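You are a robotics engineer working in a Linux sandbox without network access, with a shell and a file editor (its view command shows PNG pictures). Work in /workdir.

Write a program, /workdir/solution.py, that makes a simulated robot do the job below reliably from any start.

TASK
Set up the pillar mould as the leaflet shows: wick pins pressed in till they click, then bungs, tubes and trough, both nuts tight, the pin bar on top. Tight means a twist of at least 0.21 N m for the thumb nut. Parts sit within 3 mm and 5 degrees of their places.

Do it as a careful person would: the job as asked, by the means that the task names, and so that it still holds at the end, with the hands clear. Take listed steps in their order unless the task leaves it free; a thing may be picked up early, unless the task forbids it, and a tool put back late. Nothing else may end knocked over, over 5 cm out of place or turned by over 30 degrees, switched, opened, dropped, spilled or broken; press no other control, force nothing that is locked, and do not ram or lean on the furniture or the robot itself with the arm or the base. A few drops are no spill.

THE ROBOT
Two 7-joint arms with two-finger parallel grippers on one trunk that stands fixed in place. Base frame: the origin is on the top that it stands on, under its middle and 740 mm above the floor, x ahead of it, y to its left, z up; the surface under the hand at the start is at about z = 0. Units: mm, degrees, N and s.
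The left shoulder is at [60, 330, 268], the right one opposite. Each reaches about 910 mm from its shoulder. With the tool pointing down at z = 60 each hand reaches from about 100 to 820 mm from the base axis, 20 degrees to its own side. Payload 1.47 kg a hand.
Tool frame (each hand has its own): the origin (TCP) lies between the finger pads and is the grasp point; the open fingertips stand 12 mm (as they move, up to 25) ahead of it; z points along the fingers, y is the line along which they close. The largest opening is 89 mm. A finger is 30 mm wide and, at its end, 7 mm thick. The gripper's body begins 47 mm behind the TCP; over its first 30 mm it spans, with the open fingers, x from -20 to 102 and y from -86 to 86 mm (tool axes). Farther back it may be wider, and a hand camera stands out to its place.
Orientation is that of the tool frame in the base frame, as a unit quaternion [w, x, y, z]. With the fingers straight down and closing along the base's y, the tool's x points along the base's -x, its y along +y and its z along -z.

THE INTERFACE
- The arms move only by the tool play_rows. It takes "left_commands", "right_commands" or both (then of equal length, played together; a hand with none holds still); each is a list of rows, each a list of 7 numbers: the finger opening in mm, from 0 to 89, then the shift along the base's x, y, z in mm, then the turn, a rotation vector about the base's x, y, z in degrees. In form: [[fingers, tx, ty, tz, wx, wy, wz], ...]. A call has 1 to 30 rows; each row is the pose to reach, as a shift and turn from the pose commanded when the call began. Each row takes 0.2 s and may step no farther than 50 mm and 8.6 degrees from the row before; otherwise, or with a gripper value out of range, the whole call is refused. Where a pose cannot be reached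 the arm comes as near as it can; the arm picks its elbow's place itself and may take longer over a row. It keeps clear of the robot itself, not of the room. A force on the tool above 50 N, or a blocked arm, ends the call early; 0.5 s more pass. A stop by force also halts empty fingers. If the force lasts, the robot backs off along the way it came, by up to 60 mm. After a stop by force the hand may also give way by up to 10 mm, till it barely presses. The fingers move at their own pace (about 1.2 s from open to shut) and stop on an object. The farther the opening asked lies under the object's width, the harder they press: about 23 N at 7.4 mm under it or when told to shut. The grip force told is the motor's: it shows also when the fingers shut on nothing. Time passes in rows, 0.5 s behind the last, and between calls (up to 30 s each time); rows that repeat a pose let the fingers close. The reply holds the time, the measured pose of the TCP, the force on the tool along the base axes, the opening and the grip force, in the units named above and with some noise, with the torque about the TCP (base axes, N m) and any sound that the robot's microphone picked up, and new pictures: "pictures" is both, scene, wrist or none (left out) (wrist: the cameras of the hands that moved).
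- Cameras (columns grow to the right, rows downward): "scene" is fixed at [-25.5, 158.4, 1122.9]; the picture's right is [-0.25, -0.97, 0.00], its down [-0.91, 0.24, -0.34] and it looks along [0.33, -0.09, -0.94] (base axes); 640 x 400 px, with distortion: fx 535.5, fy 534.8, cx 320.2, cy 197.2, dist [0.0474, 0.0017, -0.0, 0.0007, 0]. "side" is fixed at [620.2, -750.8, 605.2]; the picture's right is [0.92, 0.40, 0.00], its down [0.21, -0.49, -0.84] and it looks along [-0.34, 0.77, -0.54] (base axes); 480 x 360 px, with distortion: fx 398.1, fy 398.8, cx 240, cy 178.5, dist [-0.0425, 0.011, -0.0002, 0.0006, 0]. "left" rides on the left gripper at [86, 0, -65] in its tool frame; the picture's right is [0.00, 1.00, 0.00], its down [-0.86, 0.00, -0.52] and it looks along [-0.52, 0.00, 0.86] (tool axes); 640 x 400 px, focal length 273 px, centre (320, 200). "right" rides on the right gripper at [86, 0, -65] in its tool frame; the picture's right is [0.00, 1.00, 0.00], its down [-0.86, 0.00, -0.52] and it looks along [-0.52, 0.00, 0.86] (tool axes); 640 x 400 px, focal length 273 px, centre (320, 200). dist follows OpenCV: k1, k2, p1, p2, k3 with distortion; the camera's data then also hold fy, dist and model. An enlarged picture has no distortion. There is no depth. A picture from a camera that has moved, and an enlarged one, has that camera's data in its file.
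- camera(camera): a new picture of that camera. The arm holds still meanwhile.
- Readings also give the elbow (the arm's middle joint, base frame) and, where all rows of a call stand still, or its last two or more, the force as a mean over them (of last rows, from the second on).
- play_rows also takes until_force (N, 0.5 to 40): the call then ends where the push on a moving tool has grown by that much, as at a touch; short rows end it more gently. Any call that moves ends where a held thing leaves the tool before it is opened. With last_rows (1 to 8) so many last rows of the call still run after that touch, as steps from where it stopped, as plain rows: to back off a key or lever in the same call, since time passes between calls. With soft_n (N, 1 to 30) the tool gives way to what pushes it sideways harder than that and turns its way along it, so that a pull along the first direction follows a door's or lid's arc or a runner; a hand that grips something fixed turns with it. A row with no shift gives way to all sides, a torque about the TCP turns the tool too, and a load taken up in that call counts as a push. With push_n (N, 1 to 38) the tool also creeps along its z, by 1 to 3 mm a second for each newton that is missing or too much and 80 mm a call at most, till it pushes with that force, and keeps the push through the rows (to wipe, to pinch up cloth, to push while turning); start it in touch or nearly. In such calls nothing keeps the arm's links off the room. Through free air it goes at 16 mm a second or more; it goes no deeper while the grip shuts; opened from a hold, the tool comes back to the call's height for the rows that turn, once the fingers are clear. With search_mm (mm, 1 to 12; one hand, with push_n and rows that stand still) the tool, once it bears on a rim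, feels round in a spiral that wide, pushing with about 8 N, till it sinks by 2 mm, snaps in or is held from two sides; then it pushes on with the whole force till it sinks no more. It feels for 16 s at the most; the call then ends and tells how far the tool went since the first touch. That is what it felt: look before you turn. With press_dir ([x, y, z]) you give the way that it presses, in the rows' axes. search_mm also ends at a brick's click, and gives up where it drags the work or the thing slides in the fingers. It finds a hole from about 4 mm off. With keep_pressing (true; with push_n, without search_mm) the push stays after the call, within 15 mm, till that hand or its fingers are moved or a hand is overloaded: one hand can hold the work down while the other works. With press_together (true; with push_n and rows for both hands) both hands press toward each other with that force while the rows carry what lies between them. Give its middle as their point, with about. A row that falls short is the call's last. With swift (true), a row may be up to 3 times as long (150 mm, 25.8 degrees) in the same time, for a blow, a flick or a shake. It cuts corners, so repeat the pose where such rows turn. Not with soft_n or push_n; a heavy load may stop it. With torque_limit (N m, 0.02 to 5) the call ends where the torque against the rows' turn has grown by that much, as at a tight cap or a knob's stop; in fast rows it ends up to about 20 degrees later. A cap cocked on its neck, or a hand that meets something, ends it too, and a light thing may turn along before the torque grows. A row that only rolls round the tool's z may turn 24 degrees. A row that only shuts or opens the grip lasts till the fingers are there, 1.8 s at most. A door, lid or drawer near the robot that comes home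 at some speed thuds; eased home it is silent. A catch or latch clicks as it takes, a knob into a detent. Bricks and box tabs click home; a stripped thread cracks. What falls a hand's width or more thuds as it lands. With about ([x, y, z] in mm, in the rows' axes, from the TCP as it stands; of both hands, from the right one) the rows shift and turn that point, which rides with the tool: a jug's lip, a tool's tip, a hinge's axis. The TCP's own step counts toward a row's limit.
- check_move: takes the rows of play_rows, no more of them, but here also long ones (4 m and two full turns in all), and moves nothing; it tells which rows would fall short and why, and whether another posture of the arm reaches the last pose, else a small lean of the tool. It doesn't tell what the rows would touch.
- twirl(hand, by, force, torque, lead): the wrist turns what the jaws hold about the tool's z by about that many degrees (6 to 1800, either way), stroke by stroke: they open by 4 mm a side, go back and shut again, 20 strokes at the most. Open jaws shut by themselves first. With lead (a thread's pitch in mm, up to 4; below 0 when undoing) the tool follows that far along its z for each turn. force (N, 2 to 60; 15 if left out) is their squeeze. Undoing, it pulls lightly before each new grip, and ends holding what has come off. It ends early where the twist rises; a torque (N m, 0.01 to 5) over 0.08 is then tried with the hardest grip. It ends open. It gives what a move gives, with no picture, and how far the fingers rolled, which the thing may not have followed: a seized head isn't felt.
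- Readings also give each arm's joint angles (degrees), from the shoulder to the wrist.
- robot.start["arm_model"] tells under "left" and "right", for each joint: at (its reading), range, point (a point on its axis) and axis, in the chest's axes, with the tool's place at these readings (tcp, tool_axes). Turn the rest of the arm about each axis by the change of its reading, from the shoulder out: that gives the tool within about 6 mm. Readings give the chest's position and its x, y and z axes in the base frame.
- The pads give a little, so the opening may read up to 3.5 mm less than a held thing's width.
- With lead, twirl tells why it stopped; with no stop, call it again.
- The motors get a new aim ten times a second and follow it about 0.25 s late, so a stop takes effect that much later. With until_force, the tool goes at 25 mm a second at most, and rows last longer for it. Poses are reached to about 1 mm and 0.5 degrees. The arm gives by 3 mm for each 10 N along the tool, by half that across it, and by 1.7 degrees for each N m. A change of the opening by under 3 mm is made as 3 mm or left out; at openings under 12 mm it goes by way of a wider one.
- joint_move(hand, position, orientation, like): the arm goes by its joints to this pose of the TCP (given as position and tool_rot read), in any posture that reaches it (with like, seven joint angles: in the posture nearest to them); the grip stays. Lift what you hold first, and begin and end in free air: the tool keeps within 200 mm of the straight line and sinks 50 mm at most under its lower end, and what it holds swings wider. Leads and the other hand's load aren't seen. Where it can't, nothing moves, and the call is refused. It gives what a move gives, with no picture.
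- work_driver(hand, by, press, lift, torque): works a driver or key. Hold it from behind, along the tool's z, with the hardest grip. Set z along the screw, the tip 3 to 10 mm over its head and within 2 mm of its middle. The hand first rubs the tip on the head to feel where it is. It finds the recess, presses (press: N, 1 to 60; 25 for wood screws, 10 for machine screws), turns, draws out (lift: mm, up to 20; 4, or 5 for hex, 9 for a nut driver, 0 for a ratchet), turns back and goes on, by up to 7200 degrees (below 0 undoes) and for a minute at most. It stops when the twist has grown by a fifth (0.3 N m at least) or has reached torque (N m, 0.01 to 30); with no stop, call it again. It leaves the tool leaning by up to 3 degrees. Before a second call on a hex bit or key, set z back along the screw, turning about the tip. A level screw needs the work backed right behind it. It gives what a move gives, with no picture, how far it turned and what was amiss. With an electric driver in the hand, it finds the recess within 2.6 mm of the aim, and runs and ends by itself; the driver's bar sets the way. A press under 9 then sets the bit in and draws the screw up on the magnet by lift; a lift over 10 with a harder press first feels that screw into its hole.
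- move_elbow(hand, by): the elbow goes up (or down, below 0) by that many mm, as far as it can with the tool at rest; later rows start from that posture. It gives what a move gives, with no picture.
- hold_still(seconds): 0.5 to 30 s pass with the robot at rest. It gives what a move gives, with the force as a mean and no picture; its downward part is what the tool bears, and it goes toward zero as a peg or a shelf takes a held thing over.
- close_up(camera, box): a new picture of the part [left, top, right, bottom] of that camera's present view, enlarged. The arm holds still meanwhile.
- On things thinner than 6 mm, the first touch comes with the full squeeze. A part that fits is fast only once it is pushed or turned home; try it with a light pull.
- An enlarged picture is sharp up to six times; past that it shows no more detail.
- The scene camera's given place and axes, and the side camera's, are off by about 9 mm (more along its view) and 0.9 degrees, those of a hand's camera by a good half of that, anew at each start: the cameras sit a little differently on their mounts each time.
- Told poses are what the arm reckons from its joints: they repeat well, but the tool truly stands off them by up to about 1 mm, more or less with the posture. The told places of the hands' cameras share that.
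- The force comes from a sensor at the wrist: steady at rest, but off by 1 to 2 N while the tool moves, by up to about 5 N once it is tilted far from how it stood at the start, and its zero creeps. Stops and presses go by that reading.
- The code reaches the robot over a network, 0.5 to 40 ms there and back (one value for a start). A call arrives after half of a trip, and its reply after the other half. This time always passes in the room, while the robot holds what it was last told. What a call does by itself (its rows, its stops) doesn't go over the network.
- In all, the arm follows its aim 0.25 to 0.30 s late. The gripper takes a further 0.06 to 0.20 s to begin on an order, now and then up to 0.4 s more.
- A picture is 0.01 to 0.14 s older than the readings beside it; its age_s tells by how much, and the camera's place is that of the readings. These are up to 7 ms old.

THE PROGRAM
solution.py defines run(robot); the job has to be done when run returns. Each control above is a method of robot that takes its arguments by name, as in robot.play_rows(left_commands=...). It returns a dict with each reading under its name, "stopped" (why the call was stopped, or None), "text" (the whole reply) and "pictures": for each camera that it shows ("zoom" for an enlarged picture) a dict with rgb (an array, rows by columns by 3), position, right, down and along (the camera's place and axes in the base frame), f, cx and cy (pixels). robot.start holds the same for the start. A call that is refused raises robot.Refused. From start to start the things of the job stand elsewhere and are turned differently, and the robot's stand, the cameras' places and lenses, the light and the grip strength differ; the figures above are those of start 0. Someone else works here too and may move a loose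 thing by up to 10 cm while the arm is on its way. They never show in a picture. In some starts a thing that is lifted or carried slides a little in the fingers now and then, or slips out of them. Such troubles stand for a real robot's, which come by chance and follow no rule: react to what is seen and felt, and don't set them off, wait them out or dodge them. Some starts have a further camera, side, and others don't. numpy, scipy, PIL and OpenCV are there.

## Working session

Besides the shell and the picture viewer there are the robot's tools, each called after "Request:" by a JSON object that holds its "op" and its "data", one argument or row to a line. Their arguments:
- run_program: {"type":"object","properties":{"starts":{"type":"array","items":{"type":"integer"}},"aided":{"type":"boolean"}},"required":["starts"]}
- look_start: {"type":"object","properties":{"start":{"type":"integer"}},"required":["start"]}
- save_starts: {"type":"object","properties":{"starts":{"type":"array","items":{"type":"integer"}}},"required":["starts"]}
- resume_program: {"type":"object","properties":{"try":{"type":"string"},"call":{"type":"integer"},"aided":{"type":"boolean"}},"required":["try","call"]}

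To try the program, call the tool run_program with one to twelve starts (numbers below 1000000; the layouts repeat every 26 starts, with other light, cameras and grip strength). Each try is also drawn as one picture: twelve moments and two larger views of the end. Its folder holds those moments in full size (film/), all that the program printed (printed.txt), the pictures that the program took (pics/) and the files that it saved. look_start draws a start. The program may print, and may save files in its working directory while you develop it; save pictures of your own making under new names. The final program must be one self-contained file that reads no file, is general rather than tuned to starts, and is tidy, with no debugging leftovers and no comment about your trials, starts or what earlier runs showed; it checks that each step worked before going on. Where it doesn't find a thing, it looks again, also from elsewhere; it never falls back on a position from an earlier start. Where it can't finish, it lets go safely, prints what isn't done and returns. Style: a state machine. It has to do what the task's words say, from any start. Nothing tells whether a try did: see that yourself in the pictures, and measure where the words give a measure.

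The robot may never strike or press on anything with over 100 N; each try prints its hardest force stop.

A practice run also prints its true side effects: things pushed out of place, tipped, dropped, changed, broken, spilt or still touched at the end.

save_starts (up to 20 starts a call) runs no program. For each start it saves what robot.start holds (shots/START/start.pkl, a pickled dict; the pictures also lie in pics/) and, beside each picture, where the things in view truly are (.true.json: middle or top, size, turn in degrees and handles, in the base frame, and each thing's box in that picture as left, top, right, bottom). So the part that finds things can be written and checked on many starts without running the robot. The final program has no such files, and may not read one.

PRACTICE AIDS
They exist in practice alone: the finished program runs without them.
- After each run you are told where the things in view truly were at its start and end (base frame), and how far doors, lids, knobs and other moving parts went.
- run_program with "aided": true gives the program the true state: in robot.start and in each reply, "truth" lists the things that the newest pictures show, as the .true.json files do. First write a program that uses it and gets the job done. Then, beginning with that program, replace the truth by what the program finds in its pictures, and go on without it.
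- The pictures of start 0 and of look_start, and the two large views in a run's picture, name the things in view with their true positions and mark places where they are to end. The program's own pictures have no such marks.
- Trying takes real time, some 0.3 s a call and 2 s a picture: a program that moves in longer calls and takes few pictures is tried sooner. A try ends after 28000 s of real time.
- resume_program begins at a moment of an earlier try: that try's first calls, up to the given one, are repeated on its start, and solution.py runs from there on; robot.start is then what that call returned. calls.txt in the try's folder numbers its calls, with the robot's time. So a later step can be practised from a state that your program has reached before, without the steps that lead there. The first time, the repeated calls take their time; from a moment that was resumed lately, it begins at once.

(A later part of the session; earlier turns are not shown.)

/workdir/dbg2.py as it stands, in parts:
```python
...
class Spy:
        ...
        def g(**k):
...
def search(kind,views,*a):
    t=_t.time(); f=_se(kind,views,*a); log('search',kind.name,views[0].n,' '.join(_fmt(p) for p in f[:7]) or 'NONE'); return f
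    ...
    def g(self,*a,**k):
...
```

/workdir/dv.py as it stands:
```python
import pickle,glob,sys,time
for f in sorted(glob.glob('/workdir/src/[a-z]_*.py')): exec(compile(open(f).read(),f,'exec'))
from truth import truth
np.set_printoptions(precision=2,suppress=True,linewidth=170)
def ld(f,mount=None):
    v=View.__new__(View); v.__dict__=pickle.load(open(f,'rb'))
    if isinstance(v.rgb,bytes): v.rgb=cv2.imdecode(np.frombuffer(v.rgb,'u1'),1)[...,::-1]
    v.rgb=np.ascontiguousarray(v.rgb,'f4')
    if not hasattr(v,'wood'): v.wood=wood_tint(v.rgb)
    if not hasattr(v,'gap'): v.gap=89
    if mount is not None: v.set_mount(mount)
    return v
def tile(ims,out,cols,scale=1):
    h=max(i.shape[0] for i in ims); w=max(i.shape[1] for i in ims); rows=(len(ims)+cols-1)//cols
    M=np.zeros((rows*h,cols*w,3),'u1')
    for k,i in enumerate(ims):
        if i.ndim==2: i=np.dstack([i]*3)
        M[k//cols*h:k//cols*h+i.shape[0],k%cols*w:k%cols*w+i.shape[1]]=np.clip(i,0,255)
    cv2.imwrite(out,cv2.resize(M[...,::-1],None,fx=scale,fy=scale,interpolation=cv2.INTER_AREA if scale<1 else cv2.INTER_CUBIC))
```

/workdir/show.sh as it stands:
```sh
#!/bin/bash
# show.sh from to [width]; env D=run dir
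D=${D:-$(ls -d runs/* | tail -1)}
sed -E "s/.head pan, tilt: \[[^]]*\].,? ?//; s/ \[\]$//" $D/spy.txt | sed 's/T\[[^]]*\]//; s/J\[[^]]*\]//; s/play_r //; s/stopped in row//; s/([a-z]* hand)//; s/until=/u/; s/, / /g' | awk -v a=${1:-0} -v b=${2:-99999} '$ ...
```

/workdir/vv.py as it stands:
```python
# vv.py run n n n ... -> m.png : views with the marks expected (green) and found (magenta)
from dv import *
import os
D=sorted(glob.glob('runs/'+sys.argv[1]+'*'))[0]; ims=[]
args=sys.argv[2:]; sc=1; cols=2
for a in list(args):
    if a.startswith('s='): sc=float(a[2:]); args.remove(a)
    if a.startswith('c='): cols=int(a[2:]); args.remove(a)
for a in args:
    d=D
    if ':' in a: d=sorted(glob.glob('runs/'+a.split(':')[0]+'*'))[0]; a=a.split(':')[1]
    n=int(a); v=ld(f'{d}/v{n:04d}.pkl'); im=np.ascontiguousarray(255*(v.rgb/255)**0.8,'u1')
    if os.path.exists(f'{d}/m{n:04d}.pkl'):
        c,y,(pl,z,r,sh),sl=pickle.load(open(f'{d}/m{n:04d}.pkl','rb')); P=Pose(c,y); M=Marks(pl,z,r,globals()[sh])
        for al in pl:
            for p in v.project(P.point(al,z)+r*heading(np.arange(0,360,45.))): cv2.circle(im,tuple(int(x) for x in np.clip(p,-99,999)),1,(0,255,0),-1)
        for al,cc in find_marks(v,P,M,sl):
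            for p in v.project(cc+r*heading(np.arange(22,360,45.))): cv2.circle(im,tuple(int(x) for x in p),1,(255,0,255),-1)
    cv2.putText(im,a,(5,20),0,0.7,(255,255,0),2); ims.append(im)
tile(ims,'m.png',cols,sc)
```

Request:
{"op": "run_program", "data": {
  "starts": [28,41,47,51,39,30,32,37]
}}

```text
start 28: the program ran to its end; ended at 857 s after 548 calls; force stops 0; side effects: none; picture: runs/038_start28/film.png
truly, at the start (base frame, mm): mould base middle [362.0, 229.0, 63.0], turned -87.0 degrees; bung middle [93.0, 477.0, 10.0], turned -92.0 degrees; mould tube middle [230.0, -155.0, 45.0], turned 92.0 degrees; bung middle [509.0, 605.0, 10.0], turned 147.0 degrees; mould tube middle [336.0, -72.0, 45.0], turned -174.0 degrees; bung middle [129.0, 550.0, 10.0], turned 57.0 degrees; mould tube middle [506.0, -119.0, 45.0], turned 80.0 degrees; bung middle [388.0, 575.0, 10.0], turned -19.0 degrees; mould tube middle [378.0, -146.0, 45.0], turned -42.0 degrees; bung middle [405.0, 653.0, 10.0], turned -124.0 degrees; mould tube middle [290.0, -186.0, 45.0], turned 113.0 degrees; pouring trough middle [158.0, 80.0, 8.0], turned -78.0 degrees; pin bar middle [458.0, 177.0, 8.0], turned 97.0 degrees; wick pin middle [268.0, 566.0, 74.0], turned 86.0 degrees; wick pin middle [265.0, 526.0, 74.0], turned 86.0 degrees; wick pin middle [265.0, 485.0, 74.0], turned 86.0 degrees
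truly, at the end (base frame, mm): mould base middle [362.0, 229.0, 63.0], turned -87.0 degrees; bung middle [102.0, 444.0, 14.0], turned 30.0 degrees; mould tube middle [364.0, 180.0, 61.0], turned 95.0 degrees; bung middle [362.0, 229.0, 22.0], turned 53.0 degrees; mould tube middle [335.0, -71.0, 45.0], turned -165.0 degrees; bung middle [364.0, 180.0, 22.0], turned -72.0 degrees; mould tube middle [706.0, -258.0, 15.0], turned -47.0 degrees; bung middle [366.0, 129.0, 22.0], turned -99.0 degrees; mould tube middle [320.0, -115.0, 16.0], turned -117.0 degrees; bung middle [359.0, 279.0, 22.0], turned 137.0 degrees; mould tube middle [366.0, 130.0, 61.0], turned 140.0 degrees; pouring trough middle [446.0, 232.0, 24.0], turned -88.0 degrees; pin bar middle [458.0, 177.0, 8.0], turned 97.0 degrees; wick pin middle [357.0, 329.0, 80.0], turned -23.0 degrees; wick pin middle [359.0, 279.0, 80.0], turned -22.0 degrees; wick pin middle [362.0, 229.0, 80.0], turned -23.0 degrees
Stopped: the mould is not to be made out
Not done: trough at +0, nut at -160, nut at +160, bar at +0

start 41: the program ran to its end; ended at 969 s after 593 calls; force stops 0; side effects: none; picture: runs/038_start41/film.png
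truly, at the start (base frame, mm): mould base middle [340.0, -121.0, 63.0], turned -90.0 degrees; bung middle [457.0, 286.0, 10.0], turned -105.0 degrees; mould tube middle [476.0, -221.0, 45.0], turned 19.0 degrees; bung middle [232.0, 360.0, 10.0], turned 36.0 degrees; mould tube middle [283.0, -379.0, 45.0], turned -80.0 degrees; bung middle [466.0, 164.0, 10.0], turned -136.0 degrees; mould tube middle [365.0, -415.0, 45.0], turned -116.0 degrees; bung middle [265.0, 175.0, 10.0], turned -99.0 degrees; mould tube middle [197.0, -371.0, 45.0], turned 121.0 degrees; bung middle [451.0, 76.0, 10.0], turned 142.0 degrees; mould tube middle [441.0, -558.0, 45.0], turned -28.0 degrees; pouring trough middle [225.0, -143.0, 8.0], turned -91.0 degrees; pin bar middle [414.0, -148.0, 8.0], turned -91.0 degrees; wick pin middle [112.0, 183.0, 74.0], turned 102.0 degrees; wick pin middle [120.0, 144.0, 74.0], turned 102.0 degrees; wick pin middle [132.0, 104.0, 74.0], turned 102.0 degrees
truly, at the end (base frame, mm): mould base middle [340.0, -121.0, 63.0], turned -90.0 degrees; bung middle [340.0, -72.0, 22.0], turned -172.0 degrees; mould tube middle [340.0, -22.0, 61.0], turned 64.0 degrees; bung middle [340.0, -21.0, 22.0], turned 157.0 degrees; mould tube middle [340.0, -72.0, 61.0], turned -5.0 degrees; bung middle [340.0, -121.0, 22.0], turned 176.0 degrees; mould tube middle [340.0, -121.0, 61.0], turned -42.0 degrees; bung middle [339.0, -172.0, 22.0], turned -111.0 degrees; mould tube middle [453.0, -207.0, 15.0], turned 58.0 degrees; bung middle [339.0, -222.0, 22.0], turned 161.0 degrees; mould tube middle [339.0, -172.0, 61.0], turned 63.0 degrees; pouring trough middle [224.0, -143.0, 8.0], turned -90.0 degrees; pin bar middle [445.0, -48.0, 8.0], turned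 -90.0 degrees; wick pin middle [340.0, -21.0, 80.0], turned 169.0 degrees; wick pin middle [340.0, -71.0, 80.0], turned -135.0 degrees; wick pin middle [340.0, -121.0, 80.0], turned -16.0 degrees
Stopped: long
Not done: nut at -160, nut at +160, bar at +0

start 47: the program ran to its end; ended at 2039 s after 1781 calls; force stops 0; side effects: none; picture: runs/038_start47/film.png
truly, at the start (base frame, mm): mould base middle [334.0, 16.0, 63.0], turned -90.0 degrees; bung middle [555.0, 443.0, 10.0], turned -93.0 degrees; mould tube middle [415.0, -429.0, 45.0], turned 66.0 degrees; bung middle [359.0, 344.0, 10.0], turned 57.0 degrees; mould tube middle [539.0, -219.0, 45.0], turned -153.0 degrees; bung middle [279.0, 525.0, 10.0], turned 56.0 degrees; mould tube middle [399.0, -335.0, 45.0], turned 163.0 degrees; bung middle [442.0, 261.0, 10.0], turned 179.0 degrees; mould tube middle [346.0, -411.0, 45.0], turned -120.0 degrees; bung middle [290.0, 412.0, 10.0], turned 52.0 degrees; mould tube middle [268.0, -364.0, 45.0], turned 90.0 degrees; pouring trough middle [155.0, 31.0, 8.0], turned 68.0 degrees; pin bar middle [435.0, -61.0, 8.0], turned 81.0 degrees; wick pin middle [152.0, 410.0, 74.0], turned 105.0 degrees; wick pin middle [163.0, 371.0, 74.0], turned 105.0 degrees; wick pin middle [176.0, 332.0, 74.0], turned 105.0 degrees
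truly, at the end (base frame, mm): mould base middle [334.0, 16.0, 63.0], turned -90.0 degrees; bung middle [555.0, 443.0, 10.0], turned -93.0 degrees; mould tube middle [415.0, -429.0, 45.0], turned 66.0 degrees; bung middle [334.0, -34.0, 22.0], turned -4.0 degrees; mould tube middle [539.0, -219.0, 45.0], turned -153.0 degrees; bung middle [279.0, 525.0, 10.0], turned 56.0 degrees; mould tube middle [399.0, -335.0, 45.0], turned 163.0 degrees; bung middle [333.0, -83.0, 22.0], turned 139.0 degrees; mould tube middle [346.0, -411.0, 45.0], turned -120.0 degrees; bung middle [291.0, 407.0, 10.0], turned 60.0 degrees; mould tube middle [268.0, -364.0, 45.0], turned 90.0 degrees; pouring trough middle [155.0, 31.0, 8.0], turned 68.0 degrees; pin bar middle [435.0, -61.0, 8.0], turned 81.0 degrees; wick pin middle [334.0, -84.0, 80.0], turned -20.0 degrees; wick pin middle [338.0, 111.0, 81.0], turned -101.0 degrees; wick pin middle [334.0, 66.0, 80.0], turned 166.0 degrees
Stopped: fitting the bung at +0 did not work
Not done: bung at +0, bung at +50, bung at +100, tube at -100, tube at -50, tube at +0, tube at +50, tube at +100, trough at +0, nut at -160, nut at +160, bar at +0

start 51: the program ran to its end; ended at 1195 s after 741 calls; force stops 0; side effects: none; picture: runs/038_start51/film.png
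truly, at the start (base frame, mm): mould base middle [286.0, 58.0, 63.0], turned -91.0 degrees; bung middle [539.0, 306.0, 10.0], turned 69.0 degrees; mould tube middle [301.0, -219.0, 45.0], turned -98.0 degrees; bung middle [285.0, 536.0, 10.0], turned -35.0 degrees; mould tube middle [175.0, -179.0, 45.0], turned 94.0 degrees; bung middle [385.0, 254.0, 10.0], turned 42.0 degrees; mould tube middle [339.0, -307.0, 45.0], turned -135.0 degrees; bung middle [-11.0, 123.0, 10.0], turned -110.0 degrees; mould tube middle [53.0, -72.0, 45.0], turned 25.0 degrees; bung middle [194.0, 273.0, 10.0], turned 162.0 degrees; mould tube middle [387.0, -219.0, 45.0], turned -62.0 degrees; pouring trough middle [136.0, 43.0, 8.0], turned -89.0 degrees; pin bar middle [396.0, -41.0, 8.0], turned -105.0 degrees; wick pin middle [282.0, 445.0, 74.0], turned 100.0 degrees; wick pin middle [289.0, 405.0, 74.0], turned 100.0 degrees; wick pin middle [299.0, 365.0, 74.0], turned 100.0 degrees
truly, at the end (base frame, mm): mould base middle [286.0, 58.0, 63.0], turned -91.0 degrees; bung middle [289.0, 158.0, 22.0], turned 55.0 degrees; mould tube middle [289.0, 159.0, 61.0], turned -70.0 degrees; bung middle [285.0, 8.0, 22.0], turned -135.0 degrees; mould tube middle [285.0, 8.0, 61.0], turned 51.0 degrees; bung middle [284.0, -42.0, 22.0], turned -19.0 degrees; mould tube middle [286.0, 58.0, 61.0], turned -76.0 degrees; bung middle [288.0, 108.0, 22.0], turned 11.0 degrees; mould tube middle [284.0, -42.0, 61.0], turned 129.0 degrees; bung middle [286.0, 58.0, 22.0], turned 171.0 degrees; mould tube middle [287.0, 108.0, 61.0], turned -18.0 degrees; pouring trough middle [135.0, 44.0, 8.0], turned -90.0 degrees; pin bar middle [396.0, -41.0, 8.0], turned -105.0 degrees; wick pin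 middle [289.0, 157.0, 80.0], turned 14.0 degrees; wick pin middle [288.0, 108.0, 80.0], turned -28.0 degrees; wick pin middle [286.0, 58.0, 80.0], turned 87.0 degrees
Stopped: long
Not done: nut at -160, nut at +160, bar at +0

start 39: the program ran to its end; ended at 139 s after 85 calls; force stops 0; side effects: none; picture: runs/038_start39/film.png
truly, at the start (base frame, mm): mould base middle [324.0, 96.0, 63.0], turned -89.0 degrees; bung middle [471.0, 265.0, 10.0], turned -85.0 degrees; mould tube middle [472.0, 69.0, 45.0], turned -35.0 degrees; bung middle [142.0, 195.0, 10.0], turned -162.0 degrees; mould tube middle [479.0, -108.0, 45.0], turned -122.0 degrees; bung middle [464.0, 464.0, 10.0], turned 113.0 degrees; mould tube middle [172.0, -252.0, 45.0], turned -64.0 degrees; bung middle [373.0, 419.0, 10.0], turned 169.0 degrees; mould tube middle [412.0, 121.0, 45.0], turned 6.0 degrees; bung middle [410.0, 350.0, 10.0], turned -2.0 degrees; mould tube middle [238.0, -132.0, 45.0], turned -170.0 degrees; pouring trough middle [229.0, 80.0, 8.0], turned -91.0 degrees; pin bar middle [128.0, -1.0, 8.0], turned -94.0 degrees; wick pin middle [198.0, 528.0, 74.0], turned 111.0 degrees; wick pin middle [212.0, 490.0, 74.0], turned 111.0 degrees; wick pin middle [229.0, 452.0, 74.0], turned 111.0 degrees
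truly, at the end (base frame, mm): mould base middle [324.0, 96.0, 63.0], turned -89.0 degrees; bung middle [471.0, 265.0, 10.0], turned -85.0 degrees; mould tube middle [472.0, 69.0, 45.0], turned -35.0 degrees; bung middle [142.0, 195.0, 10.0], turned -162.0 degrees; mould tube middle [479.0, -108.0, 45.0], turned -122.0 degrees; bung middle [464.0, 464.0, 10.0], turned 113.0 degrees; mould tube middle [172.0, -252.0, 45.0], turned -64.0 degrees; bung middle [373.0, 419.0, 10.0], turned 169.0 degrees; mould tube middle [412.0, 121.0, 45.0], turned 6.0 degrees; bung middle [410.0, 350.0, 10.0], turned -2.0 degrees; mould tube middle [238.0, -132.0, 45.0], turned -170.0 degrees; pouring trough middle [217.0, 102.0, 8.0], turned -88.0 degrees; pin bar middle [128.0, -1.0, 8.0], turned -94.0 degrees; wick pin middle [198.0, 528.0, 74.0], turned 111.0 degrees; wick pin middle [212.0, 490.0, 74.0], turned 111.0 degrees; wick pin middle [229.0, 452.0, 74.0], turned 111.0 degrees
Stopped: long
Not done: pin at -100, pin at -50, pin at +0, pin at +50, pin at +100, bung at -100, bung at -50, bung at +0, bung at +50, bung at +100, tube at -100, tube at -50, tube at +0, tube at +50, tube at +100, trough at +0, nut at -160, nut at +160, bar at +0

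start 30: the program ran to its end; ended at 1117 s after 716 calls; force stops 0; side effects: none; picture: runs/038_start30/film.png
truly, at the start (base frame, mm): mould base middle [339.0, -92.0, 63.0], turned -90.0 degrees; bung middle [405.0, 411.0, 10.0], turned -57.0 degrees; mould tube middle [482.0, -349.0, 45.0], turned 12.0 degrees; bung middle [452.0, 41.0, 10.0], turned 121.0 degrees; mould tube middle [107.0, -135.0, 45.0], turned 14.0 degrees; bung middle [456.0, 102.0, 10.0], turned -89.0 degrees; mould tube middle [238.0, -386.0, 45.0], turned -45.0 degrees; bung middle [381.0, 137.0, 10.0], turned -175.0 degrees; mould tube middle [344.0, -331.0, 45.0], turned 22.0 degrees; bung middle [185.0, 335.0, 10.0], turned 151.0 degrees; mould tube middle [526.0, -534.0, 45.0], turned 16.0 degrees; pouring trough middle [227.0, -148.0, 8.0], turned -91.0 degrees; pin bar middle [448.0, -180.0, 8.0], turned -103.0 degrees; wick pin middle [203.0, 236.0, 74.0], turned 56.0 degrees; wick pin middle [180.0, 202.0, 74.0], turned 56.0 degrees; wick pin middle [159.0, 166.0, 74.0], turned 56.0 degrees
truly, at the end (base frame, mm): mould base middle [339.0, -92.0, 63.0], turned -90.0 degrees; bung middle [340.0, -42.0, 22.0], turned -139.0 degrees; mould tube middle [340.0, -41.0, 61.0], turned 73.0 degrees; bung middle [338.0, -192.0, 22.0], turned 119.0 degrees; mould tube middle [339.0, -141.0, 61.0], turned -135.0 degrees; bung middle [339.0, -142.0, 22.0], turned -106.0 degrees; mould tube middle [339.0, -192.0, 61.0], turned -15.0 degrees; bung middle [339.0, -92.0, 22.0], turned -140.0 degrees; mould tube middle [339.0, 9.0, 61.0], turned 112.0 degrees; bung middle [339.0, 8.0, 22.0], turned 95.0 degrees; mould tube middle [340.0, -92.0, 61.0],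 turned 106.0 degrees; pouring trough middle [421.0, -90.0, 18.0], turned -90.0 degrees; pin bar middle [448.0, -180.0, 8.0], turned -103.0 degrees; wick pin middle [339.0, -92.0, 80.0], turned 166.0 degrees; wick pin middle [339.0, -42.0, 80.0], turned 92.0 degrees; wick pin middle [339.0, 8.0, 80.0], turned 92.0 degrees
Stopped: the mould is not to be made out
Not done: trough at +0, nut at -160, nut at +160, bar at +0

start 32: the program ran to its end; ended at 1414 s after 758 calls; force stops 0; side effects: none; picture: runs/038_start32/film.png
truly, at the start (base frame, mm): mould base middle [333.0, 200.0, 63.0], turned -90.0 degrees; bung middle [105.0, 581.0, 10.0], turned 2.0 degrees; mould tube middle [439.0, -29.0, 45.0], turned -151.0 degrees; bung middle [515.0, 473.0, 10.0], turned -144.0 degrees; mould tube middle [451.0, -122.0, 45.0], turned 116.0 degrees; bung middle [411.0, 661.0, 10.0], turned -12.0 degrees; mould tube middle [181.0, -67.0, 45.0], turned -78.0 degrees; bung middle [118.0, 221.0, 10.0], turned 67.0 degrees; mould tube middle [289.0, -80.0, 45.0], turned -56.0 degrees; bung middle [145.0, 425.0, 10.0], turned 134.0 degrees; mould tube middle [243.0, -143.0, 45.0], turned -106.0 degrees; pouring trough middle [230.0, 189.0, 8.0], turned -90.0 degrees; pin bar middle [420.0, 142.0, 8.0], turned -90.0 degrees; wick pin middle [267.0, 623.0, 74.0], turned 108.0 degrees; wick pin middle [279.0, 584.0, 74.0], turned 108.0 degrees; wick pin middle [295.0, 546.0, 74.0], turned 108.0 degrees
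truly, at the end (base frame, mm): mould base middle [333.0, 200.0, 63.0], turned -90.0 degrees; bung middle [333.0, 151.0, 22.0], turned -144.0 degrees; mould tube middle [334.0, 301.0, 61.0], turned -166.0 degrees; bung middle [333.0, 100.0, 22.0], turned 135.0 degrees; mould tube middle [332.0, 151.0, 61.0], turned 138.0 degrees; bung middle [334.0, 200.0, 22.0], turned -113.0 degrees; mould tube middle [334.0, 200.0, 61.0], turned -64.0 degrees; bung middle [334.0, 250.0, 22.0], turned -138.0 degrees; mould tube middle [334.0, 251.0, 61.0], turned -55.0 degrees; bung middle [334.0, 300.0, 22.0], turned -132.0 degrees; mould tube middle [333.0, 100.0, 61.0], turned -91.0 degrees; pouring trough middle [334.0, 200.0, 114.0], turned 90.0 degrees; pin bar middle [334.0, 200.0, 130.0], turned -90.0 degrees; wick pin middle [333.0, 300.0, 80.0], turned 12.0 degrees; wick pin middle [279.0, 582.0, 73.0], turned 113.0 degrees; wick pin middle [333.0, 200.0, 80.0], turned -26.0 degrees
The mould is set up.

start 37: the program ran to its end; ended at 874 s after 558 calls; force stops 0; side effects: none; picture: runs/038_start37/film.png
truly, at the start (base frame, mm): mould base middle [330.0, 50.0, 63.0], turned -90.0 degrees; bung middle [398.0, 279.0, 10.0], turned -154.0 degrees; mould tube middle [169.0, -213.0, 45.0], turned 35.0 degrees; bung middle [311.0, 510.0, 10.0], turned 96.0 degrees; mould tube middle [421.0, -202.0, 45.0], turned 22.0 degrees; bung middle [487.0, 502.0, 10.0], turned -86.0 degrees; mould tube middle [435.0, -129.0, 45.0], turned 61.0 degrees; bung middle [153.0, 264.0, 10.0], turned 139.0 degrees; mould tube middle [335.0, -428.0, 45.0], turned 103.0 degrees; bung middle [8.0, 244.0, 10.0], turned -73.0 degrees; mould tube middle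 [399.0, -352.0, 45.0], turned -47.0 degrees; pouring trough middle [235.0, 50.0, 8.0], turned -90.0 degrees; pin bar middle [428.0, 74.0, 8.0], turned 83.0 degrees; wick pin middle [280.0, 430.0, 74.0], turned 92.0 degrees; wick pin middle [282.0, 390.0, 74.0], turned 92.0 degrees; wick pin middle [286.0, 348.0, 74.0], turned 92.0 degrees
truly, at the end (base frame, mm): mould base middle [330.0, 50.0, 63.0], turned -90.0 degrees; bung middle [330.0, -50.0, 22.0], turned -179.0 degrees; mould tube middle [169.0, -213.0, 45.0], turned 35.0 degrees; bung middle [330.0, 0.0, 22.0], turned 3.0 degrees; mould tube middle [421.0, -202.0, 45.0], turned 22.0 degrees; bung middle [330.0, 50.0, 22.0], turned -167.0 degrees; mould tube middle [435.0, -129.0, 45.0], turned 61.0 degrees; bung middle [330.0, 100.0, 22.0], turned 101.0 degrees; mould tube middle [335.0, -428.0, 45.0], turned 103.0 degrees; bung middle [8.0, 244.0, 10.0], turned -73.0 degrees; mould tube middle [399.0, -352.0, 45.0], turned -47.0 degrees; pouring trough middle [510.0, -350.0, 8.0], turned 90.0 degrees; pin bar middle [428.0, 74.0, 8.0], turned 83.0 degrees; wick pin middle [330.0, 150.0, 80.0], turned 12.0 degrees; wick pin middle [330.0, 100.0, 80.0], turned -26.0 degrees; wick pin middle [330.0, 50.0, 80.0], turned -25.0 degrees
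Stopped: finding a bung within reach for +100 did not work
Not done: bung at +100, tube at -100, tube at -50, tube at +0, tube at +50, tube at +100, trough at +0, nut at -160, nut at +160, bar at +0
```

```bash
cd /workdir; ./brief.sh 038_start28 038_start41 038_start51 038_start39 038_start30 038_start32 038_start37 | cut -c1-210; ./brief.sh 038_start47 | cut -c1-200 | head -16
```

```text
== 038_start28
64: pin -100 l (257 405) T116.3 ppp SNAP@91
94: pin -50 l (261 446) T116.5 ppp SNAP@120
123: pin 0 l (264 485) T115.1 ppp SNAP@148
151: pin 50 l (266 525) T122.9 T124.4 T114.6 {out 102.6} T115.7 ppp SNAP@184
187: pin 100 l (269 565) T122.1 T123.2 T113.5 {out 101.5} T122.3 T121.6 T122.0 T121.8 T120.9 ppp SNAP@230
233: bung -100 l (388 576) POP@255 SNAP@256
259: bung -50 l (132 547)
287: bung 0 l (508 600) THUD@310
313: bung 50 l (404 650) [grasp->choose]
327: bung 50 l (401 655) [approach->choose]
329: bung 50 l (446 699)
355: bung 50 l (447 697) T115.5 POP@361 {reseat 0.0 press} ppp SNAP@364
367: bung 100 l (96 474) lean-30 RELAY THUD@388 LEFT@388 {SLIP bung [187.3 502.  199.5]}
389: tube 100 l (336 -72) LEFT@404 {SLIP tube [336.3 -71.7 128.9]}
405: tube 50 l (506 -118) LEFT@420 {SLIP tube [ 505.4 -118.4  129.2]}
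421: tube 0 l (376 -146) LEFT@437 {SLIP tube [ 377.4 -145.9  143.6]}
438: tube -50 r (230 -156) T108.2
469: tube -100 r (290 -187) T108.1
495: trough 0 l (156 77) {slid} T31.5
523: trough 0 l (157 81) nomark@539 no-base@540 nomark@541 no-base@542 T42.5 END real 1309
== 038_start41
58: pin -100 r (143 26) T122.2 T123.5 T114.1 {out 102.1} T115.4 ppp SNAP@93
96: pin -50 r (139 66) T114.9 ppp SNAP@122
125: pin 0 r (132 105) lean-15 T116.0 ppp SNAP@150
153: pin 50 l (121 144) lean-30 T122.6 ppp SNAP@181
184: pin 100 l (114 184) lean-30 T124.0 T116.4 ppp SNAP@213
216: bung -100 r (452 77)
244: bung -50 r (270 173)
272: bung 0 l (467 162)
300: bung 50 l (455 284) POP@322 SNAP@323
326: bung 50 l (456 286) T115.8 POP@335 {reseat 0.0 press} ppp SNAP@338
341: bung 100 l (236 356) lean-15 RELAY T35.7
369: bung 100 l (314 329)
398: bar 100 r (414 -147) RELAY T29.8
423: tube 100 r (476 -220) T108.5
449: tube 50 r (282 -378) T107.6
477: tube 0 r (364 -414) T107.8
503: tube -50 r (441 -558) T107.9
529: tube -100 r (196 -370) lean-15 RELAY T92.2
554: tube -100 r (308 -370) THUD@572 LEFT@572 {SLIP tube [ 341.1 -231.8  285.1]}
573: trough 0 r (222 -144) LEFT@588 {SLIP trough [ 224.2 -143.    72.5]} END real 1550
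== 038_start51
64: pin -100 l (311 286) T122.0 T123.4 T114.3 {out 102.3} T115.4 ppp SNAP@101
104: pin -50 l (304 328) T115.6 ppp SNAP@128
131: pin 0 l (297 367) T122.6 T123.8 T114.1 {out 102.1} T115.3 ppp SNAP@164
167: pin 50 l (290 407) T122.4 T123.1 T114.0 {out 102.0} T122.3 T122.4 T122.5 T122.3 T122.3 T124.2 T114.1 {out 102.1} T124.1 T115.3 ppp SNAP@226
229: pin 100 l (284 444) T122.5 T123.7 T114.4 {out 102.4} T115.8 ppp SNAP@262
265: bung -100 l (384 252) THUD@288
291: bung -50 l (288 538)
317: bung 0 l (197 271) lean-30 RELAY T36.3
343: bung 0 l (197 110) [approach->choose]
349: bung 0 l (197 110)
373: bung 50 l (-7 121) lean-15 RELAY nomark@382 [grasp->choose]
383: bung 50 l (-7 121) lean-15 RELAY [approach->choose]
385: bung 50 l (-76 108) SHORT@389 [approach->choose]
389: bung 50 l (-76 108) {slid} T38.5
421: bung 50 l (-76 106) POP@442 SNAP, THUD@443
446: bung 50 l (-76 106) T115.0 {reseat 0.0 let_go}
456: bung 100 l (538 306) lean-15 RELAY T35.4
479: bung 100 l (533 328) [approach->choose]
483: bung 100 l (530 331)
508: tube 100 r (302 -218) T108.0
536: tube 50 r (387 -220) T107.8
562: tube 0 r (339 -307) T108.2
588: tube -50 r (176 -180) lean-15 RELAY T92.1
613: tube -50 r (251 -165) [approach->choose]
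619: tube -50 r (250 -166) T108.0
643: tube -100 r (52 -73) lean15 RELAY T92.4
667: tube -100 r (194 -16) [approach->choose]
670: tube -100 r (194 -16) T108.2
694: trough 0 l (132 44) {slid} T28.4
725: trough 0 l (135 43) THUD@737 LEFT@737 {SLIP trough [135.   43.1 284.8]} END real 1909
== 038_start39
65: trough -100 l (228 79) RELAY THUD@82 LEFT@82 {SLIP trough [218.9  94.8 284.9]} END real 199
== 038_start30
59: pin -100 r (116 100) lean-15 T115.7 ppp SNAP@84
87: pin -50 l (136 136) lean15 T116.0 ppp SNAP@114
117: pin 0 l (204 236) lean-15 T122.4 T122.9 T114.2 {out 102.2} T115.5 ppp SNAP@152
155: pin 50 l (183 203) lean-30 T116.4 ppp SNAP@180
183: pin 100 l (159 169) lean-30 [approach->choose]
188: pin 100 l (208 251) lean-15 [approach->choose]
194: pin 100 l (161 171) lean-30 [approach->choose]
200: pin 100 l (213 256) lean-15 [approach->choose]
206: pin 100 l (160 170) lean-30 [approach->choose]
212: pin 100 l (209 252) lean-15 [approach->choose]
218: pin 100 l (159 169) lean-30 [approach->choose]
224: pin 100 l (208 251) lean-15 [approach->choose]
230: pin 100 l (161 171) lean-30 [approach->choose]
236: pin 100 l (210 253) lean-15 [approach->choose]
242: pin 100 l (160 170) lean-30 [approach->choose]
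248: pin 100 l (212 255) lean-15 [approach->choose]
254: pin 100 l (159 169) lean-30 [approach->choose]
260: pin 100 l (208 251) lean-15 [approach->choose]
266: pin 100 l (161 171) lean-30 T116.4 ppp SNAP@293
296: bung -100 r (454 41) T163.9 POP@320 SNAP@321 T165.9 POP@324 SNAP@325 T157.8 POP@328 THUD@329
332: bung -100 r (450 42) T115.8 {reseat -100.0 let_go}
342: bung -50 l (456 101) THUD@367
370: bung 0 l (382 136)
396: bung 50 l (404 406) THUD@419
422: bung 50 l (405 411) POP@430 T115.4 {reseat 0.0 press} ppp SNAP@434
437: bung 100 l (190 329) lean30 RELAY T35.8
464: bung 100 l (306 283) [approach->choose]
469: bung 100 l (306 283)
494: tube 100 r (345 -330) T108.8
522: tube 50 r (483 -348) T108.0
548: tube 0 r (526 -534) T107.4
574: tube -50 r (108 -136) lean-15 RELAY T92.5
599: tube -50 r (143 -91) [approach->choose]
605: tube -50 r (142 -93) T108.6
631: tube -100 r (238 -386) lean-15 RELAY T92.5
656: tube -100 r (310 -390) [approach->choose]
662: tube -100 r (309 -390) T108.3
687: trough 0 r (228 -150) nomark@707 no-base@708 nomark@709 no-base@710 T63.1 END real 1768
== 038_start32
63: bar -100 l (420 140) RELAY T29.7
87: pin -100 l (318 469) T121.8 ppp SNAP@110
113: pin -50 l (306 509) T115.7 ppp SNAP@136
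139: pin 0 l (293 546) T115.1 ppp SNAP@162
165: pin 50 l (281 584) LEFT@176 {SLIP pin [281.  584.1 180. ]}
177: pin 100 l (269 622) T132.5 T131.5 {out 119.5} T140.3 T131.4 {out 119.4} T139.9 T139.8 T132.7 ppp SNAP@219
222: bung -100 l (514 470) POP@244 SNAP, THUD@245
248: bung -50 l (108 580) T144.9 POP@272 SNAP, THUD@273
276: bung 0 l (408 660) {slid} T35.5
304: bung 0 l (412 660) T151.0 POP@324 SNAP@325
328: bung 50 l (122 217) lean-30 RELAY T36.6
354: bung 50 l (138 76) [approach->choose]
360: bung 50 l (142 73)
386: bung 50 l (137 76) POP@391 T115.4 {reseat 0.0 press} pppp SNAP@396
399: bung 100 l (148 422) lean-30 RELAY REFUSED@416 T36.0
428: bung 100 l (245 500) T153.9 POP@452 SNAP, THUD@453
456: tube 100 l (440 -30) T108.1
482: tube 50 l (290 -80) T108.0
507: tube 0 l (182 -67) T108.3
533: tube -50 r (452 -122) nomark@553 {slid} T112.4
562: tube -50 r (452 -123) T107.8
586: tube -100 l (243 -144) T108.6
616: trough 0 l (228 188) lean-15 T132.9
643: nut -160 r (86 -21) lean15 RELAY THUD@660 LEFT@660 {SLIP nut [140.9 -21.6 266.2]}
661: nut 160 l (100 158) lean-15 RELAY T37.8
691: nut 160 l (168 101) [approach->choose]
697: nut 160 l (168 101) T154.6 w157 w154 w151 w154!
728: bar 0 l (438 150) T151.3 END real 2588
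== 038_start37
62: trough -100 r (234 49) RELAY T26.1
85: pin -100 l (288 269) T122.4 T123.0 T113.8 {out 101.8} T122.9 T122.1 T115.1 ppp SNAP@128
131: pin -50 l (288 311) T115.7 ppp SNAP@155
158: pin 0 l (287 351) T123.0 T124.8 T114.9 {out 102.9} T124.9 T123.8 T118.1 ppp SNAP@198
201: pin 50 l (285 390) T115.5 ppp SNAP@227
230: pin 100 l (283 430) T115.1 ppp SNAP@255
258: bung -100 l (400 276) nomark@266 [grasp->choose]
267: bung -100 l (400 276) [approach->choose]
269: bung -100 l (462 326)
295: bung -50 l (314 513) T138.9 POP@317
321: bung -50 l (312 510) T116.2 {reseat -50.0 let_go}
334: bung 0 l (488 500) T160.4 POP@358 SNAP@359 T165.2
370: bung 50 l (158 261) lean30 RELAY T36.2
395: bung 50 l (241 149) [approach->choose]
400: bung 50 l (238 146) POP@422 SNAP, THUD@423
426: bung 50 l (241 150) T115.4 POP@432 {reseat 0.0 press} ppp SNAP@435
438: bung 100 l (14 242) lean30 RELAY SHORT@441 [approach->choose]
441: bung 100 l (14 242) lean40 RELAY chk-short@448 [grasp->choose] END real 1386
== 038_start47
61: pin -100 l (153 409) lean15 T122.9 T124.2 T114.7 {out 102.7} T116.1 ppp SNAP@99
102: pin -50 l (196 255) lean-15 T116.0 ppp SNAP@127
130: pin 0 l (186 295) lean15 THUD@145 LEFT@145 {SLIP pin [334.9  17.3 284.8]}
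146: pin 50 l (174 335) lean15 T121.8 ppp SNAP@170
173: pin 100 l (164 372) lean-30 THUD@190 LEFT@190 {SLIP pin [332.9 120.2 260.9]}
191: bung -100 l (440 259)
218: bung -50 l (360 344) T161.8 POP@239 SNAP@240 T164.7 POP@243 SNAP@244 POP@247
251: bung -50 l (359 344) T116.5 {reseat -50.0 let_go}
264: bung 0 l (293 414) T182.5 T182.4 T182.4 T182.6 T172.9 T182.4 T172.8 T182.6 T182.6 T182.1 T182.7 T182.5 T172.6 T182.7 T182.6 T172.4 T182.6 T182.6 T172.7 T182.8 T182.5 T34.9
387: bung 0 l (291 412) T182.3 T182.4 T182.4 T182.5 T172.6 T182.4 T173.0 T182.6 T182.4 T172.8 T182.4 T182.1 T172.7 T182.7 T182.5 T172.8 T182.4 T181.9 T172.6 T182.4 T182.6 T38.4
505: bung 0 l (290 412) T182.0 T182.0 T182.1 T182.1 T172.6 T182.0 T172.7 T181.9 T182.0 T172.8 T182.1 T181.9 T172.7 T181.8 T181.9 T172.3 T182.0 T181.7 T172.8 T182.3 T181.9 T34.5
622: bung 0 l (290 413) T182.0 T172.7 T182.0 T182.1 T172.7 T182.0 T172.5 T182.0 T172.8 T172.8 T182.1 T181.9 T172.7 T181.8 T182.0 T172.8 T182.0 T182.0 T172.8 T182.0 T181.9 T34.3
738: bung 0 l (290 412) T181.7 T181.9 T181.8 T181.8 T172.5 T182.0 T172.8 T182.0 T172.8 T172.8 T181.8 T182.0 T172.7 T182.0 T181.9 T172.7 T182.0 T181.7 T172.7 T182.1 T182.2 T34.4
854: bung 0 l (291 413) T43.2 [grasp->choose]
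864: bung 0 l (297 416) [approach->choose]
```

```bash
cd /workdir && python3 - <<'F'
import re,glob
for D in sorted(glob.glob('runs/03[168]_*')):
    L=[l for l in open(D+'/spy.txt')]; t0=None; out=[]; kind=''; n=0; last=None
    for l in L:
        if '# PLAN' in l: kind=l.split()[2]
        m=re.search(r'^(\d+) (\w+) (\w).* t([\d.]+) \[([^\]]*)\].* g([\d.]+)',l)
        if m: last=m
        if 'grasp -> lift' in l: t0=float(last.group(4)); n+=1; g=last.group(6); 
        if 'left the tool' in l: out.append(f"#{n} {kind} {m.group(3)} dt{float(m.group(4))-t0:.1f} z{m.group(5).split(',')[2]} g{g}>{m.group(6)}")
        if 'NOTE slid' in l: out.append(f'#{n} {kind} slid')
        if 'NOTE out' in l and abs(float(l.split()[-1])-102)>4: out.append(f'#{n} pin slid {l.split()[-1]}')
    print(D[5:],n,'lifts','; '.join(out))
F
D=runs/038_start28 ./show.sh 378 437 150 | grep -v '#'; D=runs/038_start41 ./show.sh 580 590 150
```

```text
031_start27 2 lifts 
031_start28 2 lifts 
031_start30 22 lifts 
031_start32 9 lifts 
031_start34 23 lifts 
031_start37 0 lifts 
031_start39 5 lifts 
031_start41 0 lifts 
031_start44 23 lifts 
031_start46 23 lifts 
031_start47 1 lifts #1 pin l dt8.3 z 276.1 g4.1>0.0
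031_start51 12 lifts #10 bung l dt12.7 z 153.4 g20.7>7.6
036_start27 5 lifts 
036_start28 2 lifts #2 pin l dt5.8 z 287.7 g4.0>0.0
036_start30 6 lifts 
036_start32 8 lifts 
036_start37 1 lifts 
036_start39 7 lifts #2 pin slid 147.7
036_start41 3 lifts #3 pin r dt6.2 z 280.9 g4.1>0.0
036_start44 7 lifts 
038_start28 17 lifts #10 bung l dt12.3 z 199.5 g20.8>7.9; #11 tube l dt1.2 z 128.9 g31.6>16.8; #12 tube l dt1.6 z 129.2 g31.6>16.8; #13 tube l dt2.0 z 143.6 g31.2>16.8; #16 trough slid
038_start30 19 lifts 
038_start32 25 lifts #5 pin l dt2.0 z 180.0 g4.0>0.0; #6 pin slid 119.5; #6 pin slid 119.4; #9 bung slid; #18 tube slid; #22 nut r dt2.8 z 266.2 g27.5>15.2
038_start37 11 lifts 
038_start39 1 lifts #1 trough l dt4.2 z 284.9 g52.1>38.0
038_start41 19 lifts #18 tube r dt5.2 z 285.1 g30.9>16.7; #19 trough r dt2.0 z 72.5 g52.0>38.1
038_start47 21 lifts #3 pin l dt7.7 z 284.8 g4.1>0.0; #5 pin l dt11.6 z 260.9 g4.1>0.0; #15 bung slid; #16 bung slid
038_start51 22 lifts #10 bung slid; #21 trough slid; #22 trough l dt3.2 z 284.8 g52.1>37.6
378 l u3 t592.9 [97.2 477.0 35.1] F[-0.3 -0.5 1.1]  g42.0 
379 l t594.4 [97.4 476.9 35.6] F[-0.3 -1.0 3.2]  g20.8 
381 l t595.7 [97.2 476.1 64.8] F[-0.4 -0.6 0.5]  g20.8 
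382 l t597.6 [224.5 477.1 284.4] F[-0.4 -0.5 0.7]  g20.8 
383 l t598.6 [269.5 517.7 284.6] F[-0.3 -0.7 0.9]  g20.8 
384 joint_ l t600.1 [284.8 511.9 284.4] F[-0.4 -0.4 0.8]  g20.8 
385 hold_s r secon=0.5 t601.1 [189.6 -687.2 379.7] F[0.1 0.3 0.4]  g88.8 
386 l t602.2 [215.0 455.6 284.4] F[-0.3 -0.5 1.1]  g20.8 
388 l u4.0 t606.7 [187.3 502.0 199.5] F[-0.3 -0.4 1.2]  g7.9  ['heard: thud' ' 21 : the held thing left the tool; the commanded pose is now the measur
389 l t608.3 [187.3 502.0 199.5] F[-0.2 -0.6 1.1]  g42.0 
390 l t609.6 [187.4 501.9 284.9] F[-0.1 -0.9 1.3]  g42.0 
391 l t610.7 [223.0 550.5 284.8] F[-0.3 -0.7 1.0]  g42.0 
392 joint_ l t613.6 [335.8 -71.8 284.6] F[0.5 -0.3 0.3]  g42.0 
393 hold_s r secon=0.5 t614.6 [189.6 -687.2 379.7] F[-0.1 0.1 0.1]  g88.8 
394 l t616.0 [336.4 -71.3 284.7] F[0.4 -0.4 0.5]  g48.0 
397 l u4.0 t622.5 [335.8 -71.5 138.2] F[0.4 -0.3 0.6]  g48.0 
398 l u4.0 t623.5 [336.0 -71.7 128.5] F[0.7 -0.5 0.6]  g48.0 
400 l u4.0 t624.2 [335.9 -71.5 128.3] F[0.4 -0.4 0.6]  g48.0 
401 l u3 t627.3 [336.4 -71.7 92.1] F[0.3 -0.4 0.5]  g48.0 
402 l t628.9 [336.4 -71.7 92.0] F[0.1 -0.4 0.6]  g31.6 
404 l t630.1 [336.3 -71.7 128.9] F[0.0 -0.4 0.5]  g16.8  [' 4 : the held thing left the tool; the commanded pose is now the measured one']
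405 l t631.6 [336.2 -71.7 128.9] F[0.0 -0.5 0.3]  g48.0 
406 l t633.1 [335.5 -71.1 284.9] F[0.1 -0.4 0.0]  g48.0 
407 joint_ l t634.4 [485.1 -96.6 285.6] F[0.5 -0.4 0.9]  g48.0 
408 hold_s r secon=0.5 t635.5 [189.7 -687.3 379.7] F[0.0 0.2 0.3]  g88.8 
409 l t636.2 [505.5 -118.0 285.3] F[0.3 -0.4 0.7]  g48.0 
410 l t637.1 [505.4 -117.6 284.7] F[0.5 -0.4 0.3]  g48.0 
413 l u4.0 t643.6 [505.4 -117.8 138.2] F[0.3 -0.4 0.5]  g48.0 
414 l u4.0 t644.6 [505.6 -117.9 129.1] F[0.2 -0.4 0.6]  g48.0 
416 l u4.0 t645.3 [505.8 -118.1 128.2] F[0.2 -0.4 0.4]  g48.0 
417 l u3 t648.5 [505.3 -118.3 91.8] F[0.1 -0.4 0.5]  g48.0 
418 l t650.0 [505.2 -118.2 91.7] F[0.2 -0.6 0.9]  g31.6 
420 l t651.6 [505.4 -118.4 129.2] F[0.1 -0.4 0.4]  g16.8  [' 4 : the held thing left the tool; the commanded pose is now the measured one']
421 l t653.1 [505.4 -118.4 129.1] F[0.1 -0.5 0.4]  g48.0 
422 l t654.8 [505.5 -118.7 285.4] F[0.1 -0.3 0.7]  g48.0 
423 l t655.7 [484.2 -96.8 285.2] F[0.4 -0.4 0.5]  g48.0 
424 joint_ l t656.6 [376.2 -147.0 285.2] F[0.0 -0.7 0.5]  g48.0 
425 hold_s r secon=0.5 t657.6 [189.7 -687.2 379.7] F[-0.3 0.3 0.2]  g88.8 
426 l t658.5 [376.7 -146.6 285.1] F[0.3 -0.4 0.5]  g48.0 
429 l u4.0 t665.1 [376.3 -146.1 138.7] F[0.3 -0.3 0.5]  g48.0 
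430 l u4.0 t666.0 [376.5 -146.1 128.5] F[0.4 -0.5 0.3]  g48.0 
432 l u4.0 t666.8 [377.5 -146.0 128.5] F[0.3 -0.4 0.4]  g48.0 
433 l u3 t669.9 [377.7 -146.0 91.8] F[0.4 -0.5 0.5]  g48.0 
434 l t671.4 [377.7 -145.9 91.8] F[0.3 -0.3 0.6]  g31.2 
436 l t672.8 [377.6 -145.5 129.2] F[0.3 -0.4 0.4]  g30.0 
437 l t673.4 [377.4 -145.9 143.6] F[0.4 -0.2 0.0]  g16.8  [' 1 : the held thing left the tool; the commanded pose is now the measured one']
580 r u4.0 t949.9 [222.0 -144.1 135.8] F[-0.5 -0.2 0.4]  g60.9 
581 r u4.0 t953.7 [221.7 -144.0 55.6] F[-0.4 0.0 0.4]  g60.9 
   # marks 582 r11.6 -100:1.4,1.0 -50:1.9,1.4 0:2.4,1.6 50:2.9,1.7
583 r u4.0 t954.5 [224.6 -142.3 55.7] F[-0.4 -0.1 0.4]  g60.9 
584 r u3 t957.1 [224.1 -142.5 25.6] F[-0.5 0.1 0.4]  g60.9 
585 r t958.4 [223.9 -142.5 25.7] F[-1.3 -1.1 3.2]  g52.0 
   # > grasp -> lift
   # marks 586 r11.6 -100:-0.0,-1.1 -50:-0.2,-0.4 0:-0.2,-0.1 50:-0.3,0.1
587 r t959.9 [225.1 -142.5 56.2] F[-0.2 -0.1 0.3]  g51.7 
588 r t960.4 [224.2 -143.0 72.5] F[-0.4 0.0 0.2]  g38.1  [' 1 : the held thing left the tool; the commanded pose is now the measured one']
   # NOTE SLIP trough [ 224.2 -143.    72.5]
589 r t962.0 [224.3 -142.9 72.4] F[-0.4 0.1 0.3]  g60.9 
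590 r t963.8 [224.2 -142.8 284.9] F[-0.4 -0.1 0.2]  g60.9 
```

```bash
cd /workdir && python3 vv.py 038_start30 187 193 707 708 038_start28:539 038_start37:266 s=0.7 c=3; D=runs/038_start30 ./show.sh 183 194 140; D=runs/038_start30 ./show.sh 305 331 140
```

```text
183 l t307.0 [337.8 -37.3 284.6] F[-1.1 0.9 0.4]  g24.0 
   # > let_go -> choose
   # PLAN pin 100.0 left (159.4 169.2 6 57.6) lean -30.0 yaw 388 60 room 14.0 spot None real 496
   # > choose -> approach
184 joint_ l t309.2 [285.0 141.9 285.0] F[-1.1 0.6 0.7]  g24.0 
185 hold_s r secon=0.5 t310.2 [190.2 -687.2 379.6] F[0.4 0.5 0.3]  g24.0 
186 l t311.3 [215.8 198.8 285.1] F[-1.1 0.7 0.2]  g24.0 
187 l t312.3 [216.2 198.7 285.4] F[-1.0 0.5 0.3]  g24.0 
   # search block 188 (208.4 251.2 0 60.0)
   # > approach -> choose
   # PLAN pin 100.0 left (208.4 251.2 6 60.0) lean -15.0 yaw 390 120 room 14.0 spot None real 504
   # > choose -> approach
189 l t314.8 [285.0 141.4 285.1] F[-1.2 0.6 0.5]  g24.0 
190 joint_ l t315.8 [318.4 236.2 284.7] F[-0.6 0.3 0.0]  g24.0 
191 hold_s r secon=0.5 t316.8 [190.1 -687.2 379.6] F[0.7 0.6 0.3]  g24.0 
192 l t318.8 [234.5 265.8 285.6] F[-0.6 0.4 0.2]  g24.0 
193 l t319.8 [234.6 265.9 285.7] F[-0.7 0.4 0.3]  g24.0 
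   # search block 194 (161.4 171.2 0 57.5)
   # > approach -> choose
   # PLAN pin 100.0 left (161.4 171.2 6 57.5) lean -30.0 yaw 388 60 room 14.0 spot None real 513
   # > choose -> approach
305 r u4.0 t468.7 [453.4 41.3 64.2] F[0.3 0.7 0.1]  g41.9 
   # marks 306 r2.25 0:-3.4,0.5
307 r u4.0 t469.5 [450.3 41.2 63.9] F[0.4 0.6 0.4]  g41.9 
308 r u3 t472.1 [450.1 41.0 33.4] F[0.3 0.6 0.3]  g41.9 
309 r t473.5 [450.0 41.0 33.7] F[0.1 0.7 0.2]  g20.8 
   # > grasp -> lift
   # marks 310 r2.25 0:-0.7,-0.1
311 r t474.9 [449.7 41.3 64.3] F[0.4 0.7 0.0]  g20.8 
312 r t476.8 [449.9 41.5 285.3] F[0.3 0.8 0.1]  g20.8 
   # hold [ 0.  -0.5 33.7] 119.90
   # > lift -> carry
313 joint_ r t478.6 [339.9 -192.2 284.7] F[0.3 1.3 -0.2]  g20.8 
314 hold_s r secon=0.5 t479.6 [339.9 -191.7 284.6] F[0.1 0.7 -0.1]  g20.8 
315 r u4.0 t484.0 [339.3 -192.4 189.5] F[0.4 0.7 0.1]  g20.8 
   # marks 316 r2.25 0:-0.0,-0.0
   # marks 317 r5.3 -100:-1.9,1.1 -50:-1.4,1.2
   # > carry -> feed
318 r t484.8 [338.4 -191.3 189.7] F[0.3 0.6 0.1]  g20.8 
319 r u4.0 t485.6 [338.5 -191.1 185.4] F[0.4 0.8 0.2]  g20.8 
320 r u2 t488.0 [338.9 -191.2 163.9] F[0.3 0.7 0.2]  g26.9  ['heard: pop' ' 10 : TOUCH']
321 r t489.0 [338.4 -191.1 186.3] F[0.4 0.8 -0.2]  g27.2  ['heard: snap']
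   # marks 322 r2.25 0:-0.1,-0.2
323 r t489.8 [338.9 -189.5 186.0] F[0.3 1.0 -0.3]  g27.2 
324 r u2 t492.1 [339.4 -189.8 165.9] F[0.4 0.7 0.2]  g27.2  ['heard: pop' ' 9 : TOUCH']
325 r t493.1 [339.1 -190.0 186.2] F[0.2 0.8 0.2]  g27.2  ['heard: snap']
   # marks 326 r2.25 0:-0.1,-0.2
327 r t493.9 [337.4 -192.4 186.1] F[0.2 0.8 -0.2]  g27.2 
328 r u2 t496.7 [337.8 -191.9 157.8] F[0.2 0.9 0.0]  g27.2  ['heard: pop' ' 12 : TOUCH']
   # > feed -> let_go
329 r t498.1 [337.8 -191.9 157.8] F[0.2 0.9 0.1]  g41.9  ['heard: thud']
330 r t499.1 [337.6 -192.5 190.4] F[0.3 0.9 0.1]  g41.9 
   # marks 331 r17 0:0.6,0.5Traceback (most recent call last):
  File "/workdir/vv.py", line 12, in <module>
    n=int(a); v=ld(f'{d}/v{n:04d}.pkl'); im=np.ascontiguousarray(255*(v.rgb/255)**0.8,'u1')
                ~~^^^^^^^^^^^^^^^^^^^^^
  File "/workdir/dv.py", line 6, in ld
    v=View.__new__(View); v.__dict__=pickle.load(open(f,'rb'))
                                                 ~~~~^^^^^^^^
FileNotFoundError: [Errno 2] No such file or directory: 'runs/038_start30/v0187.pkl'
```

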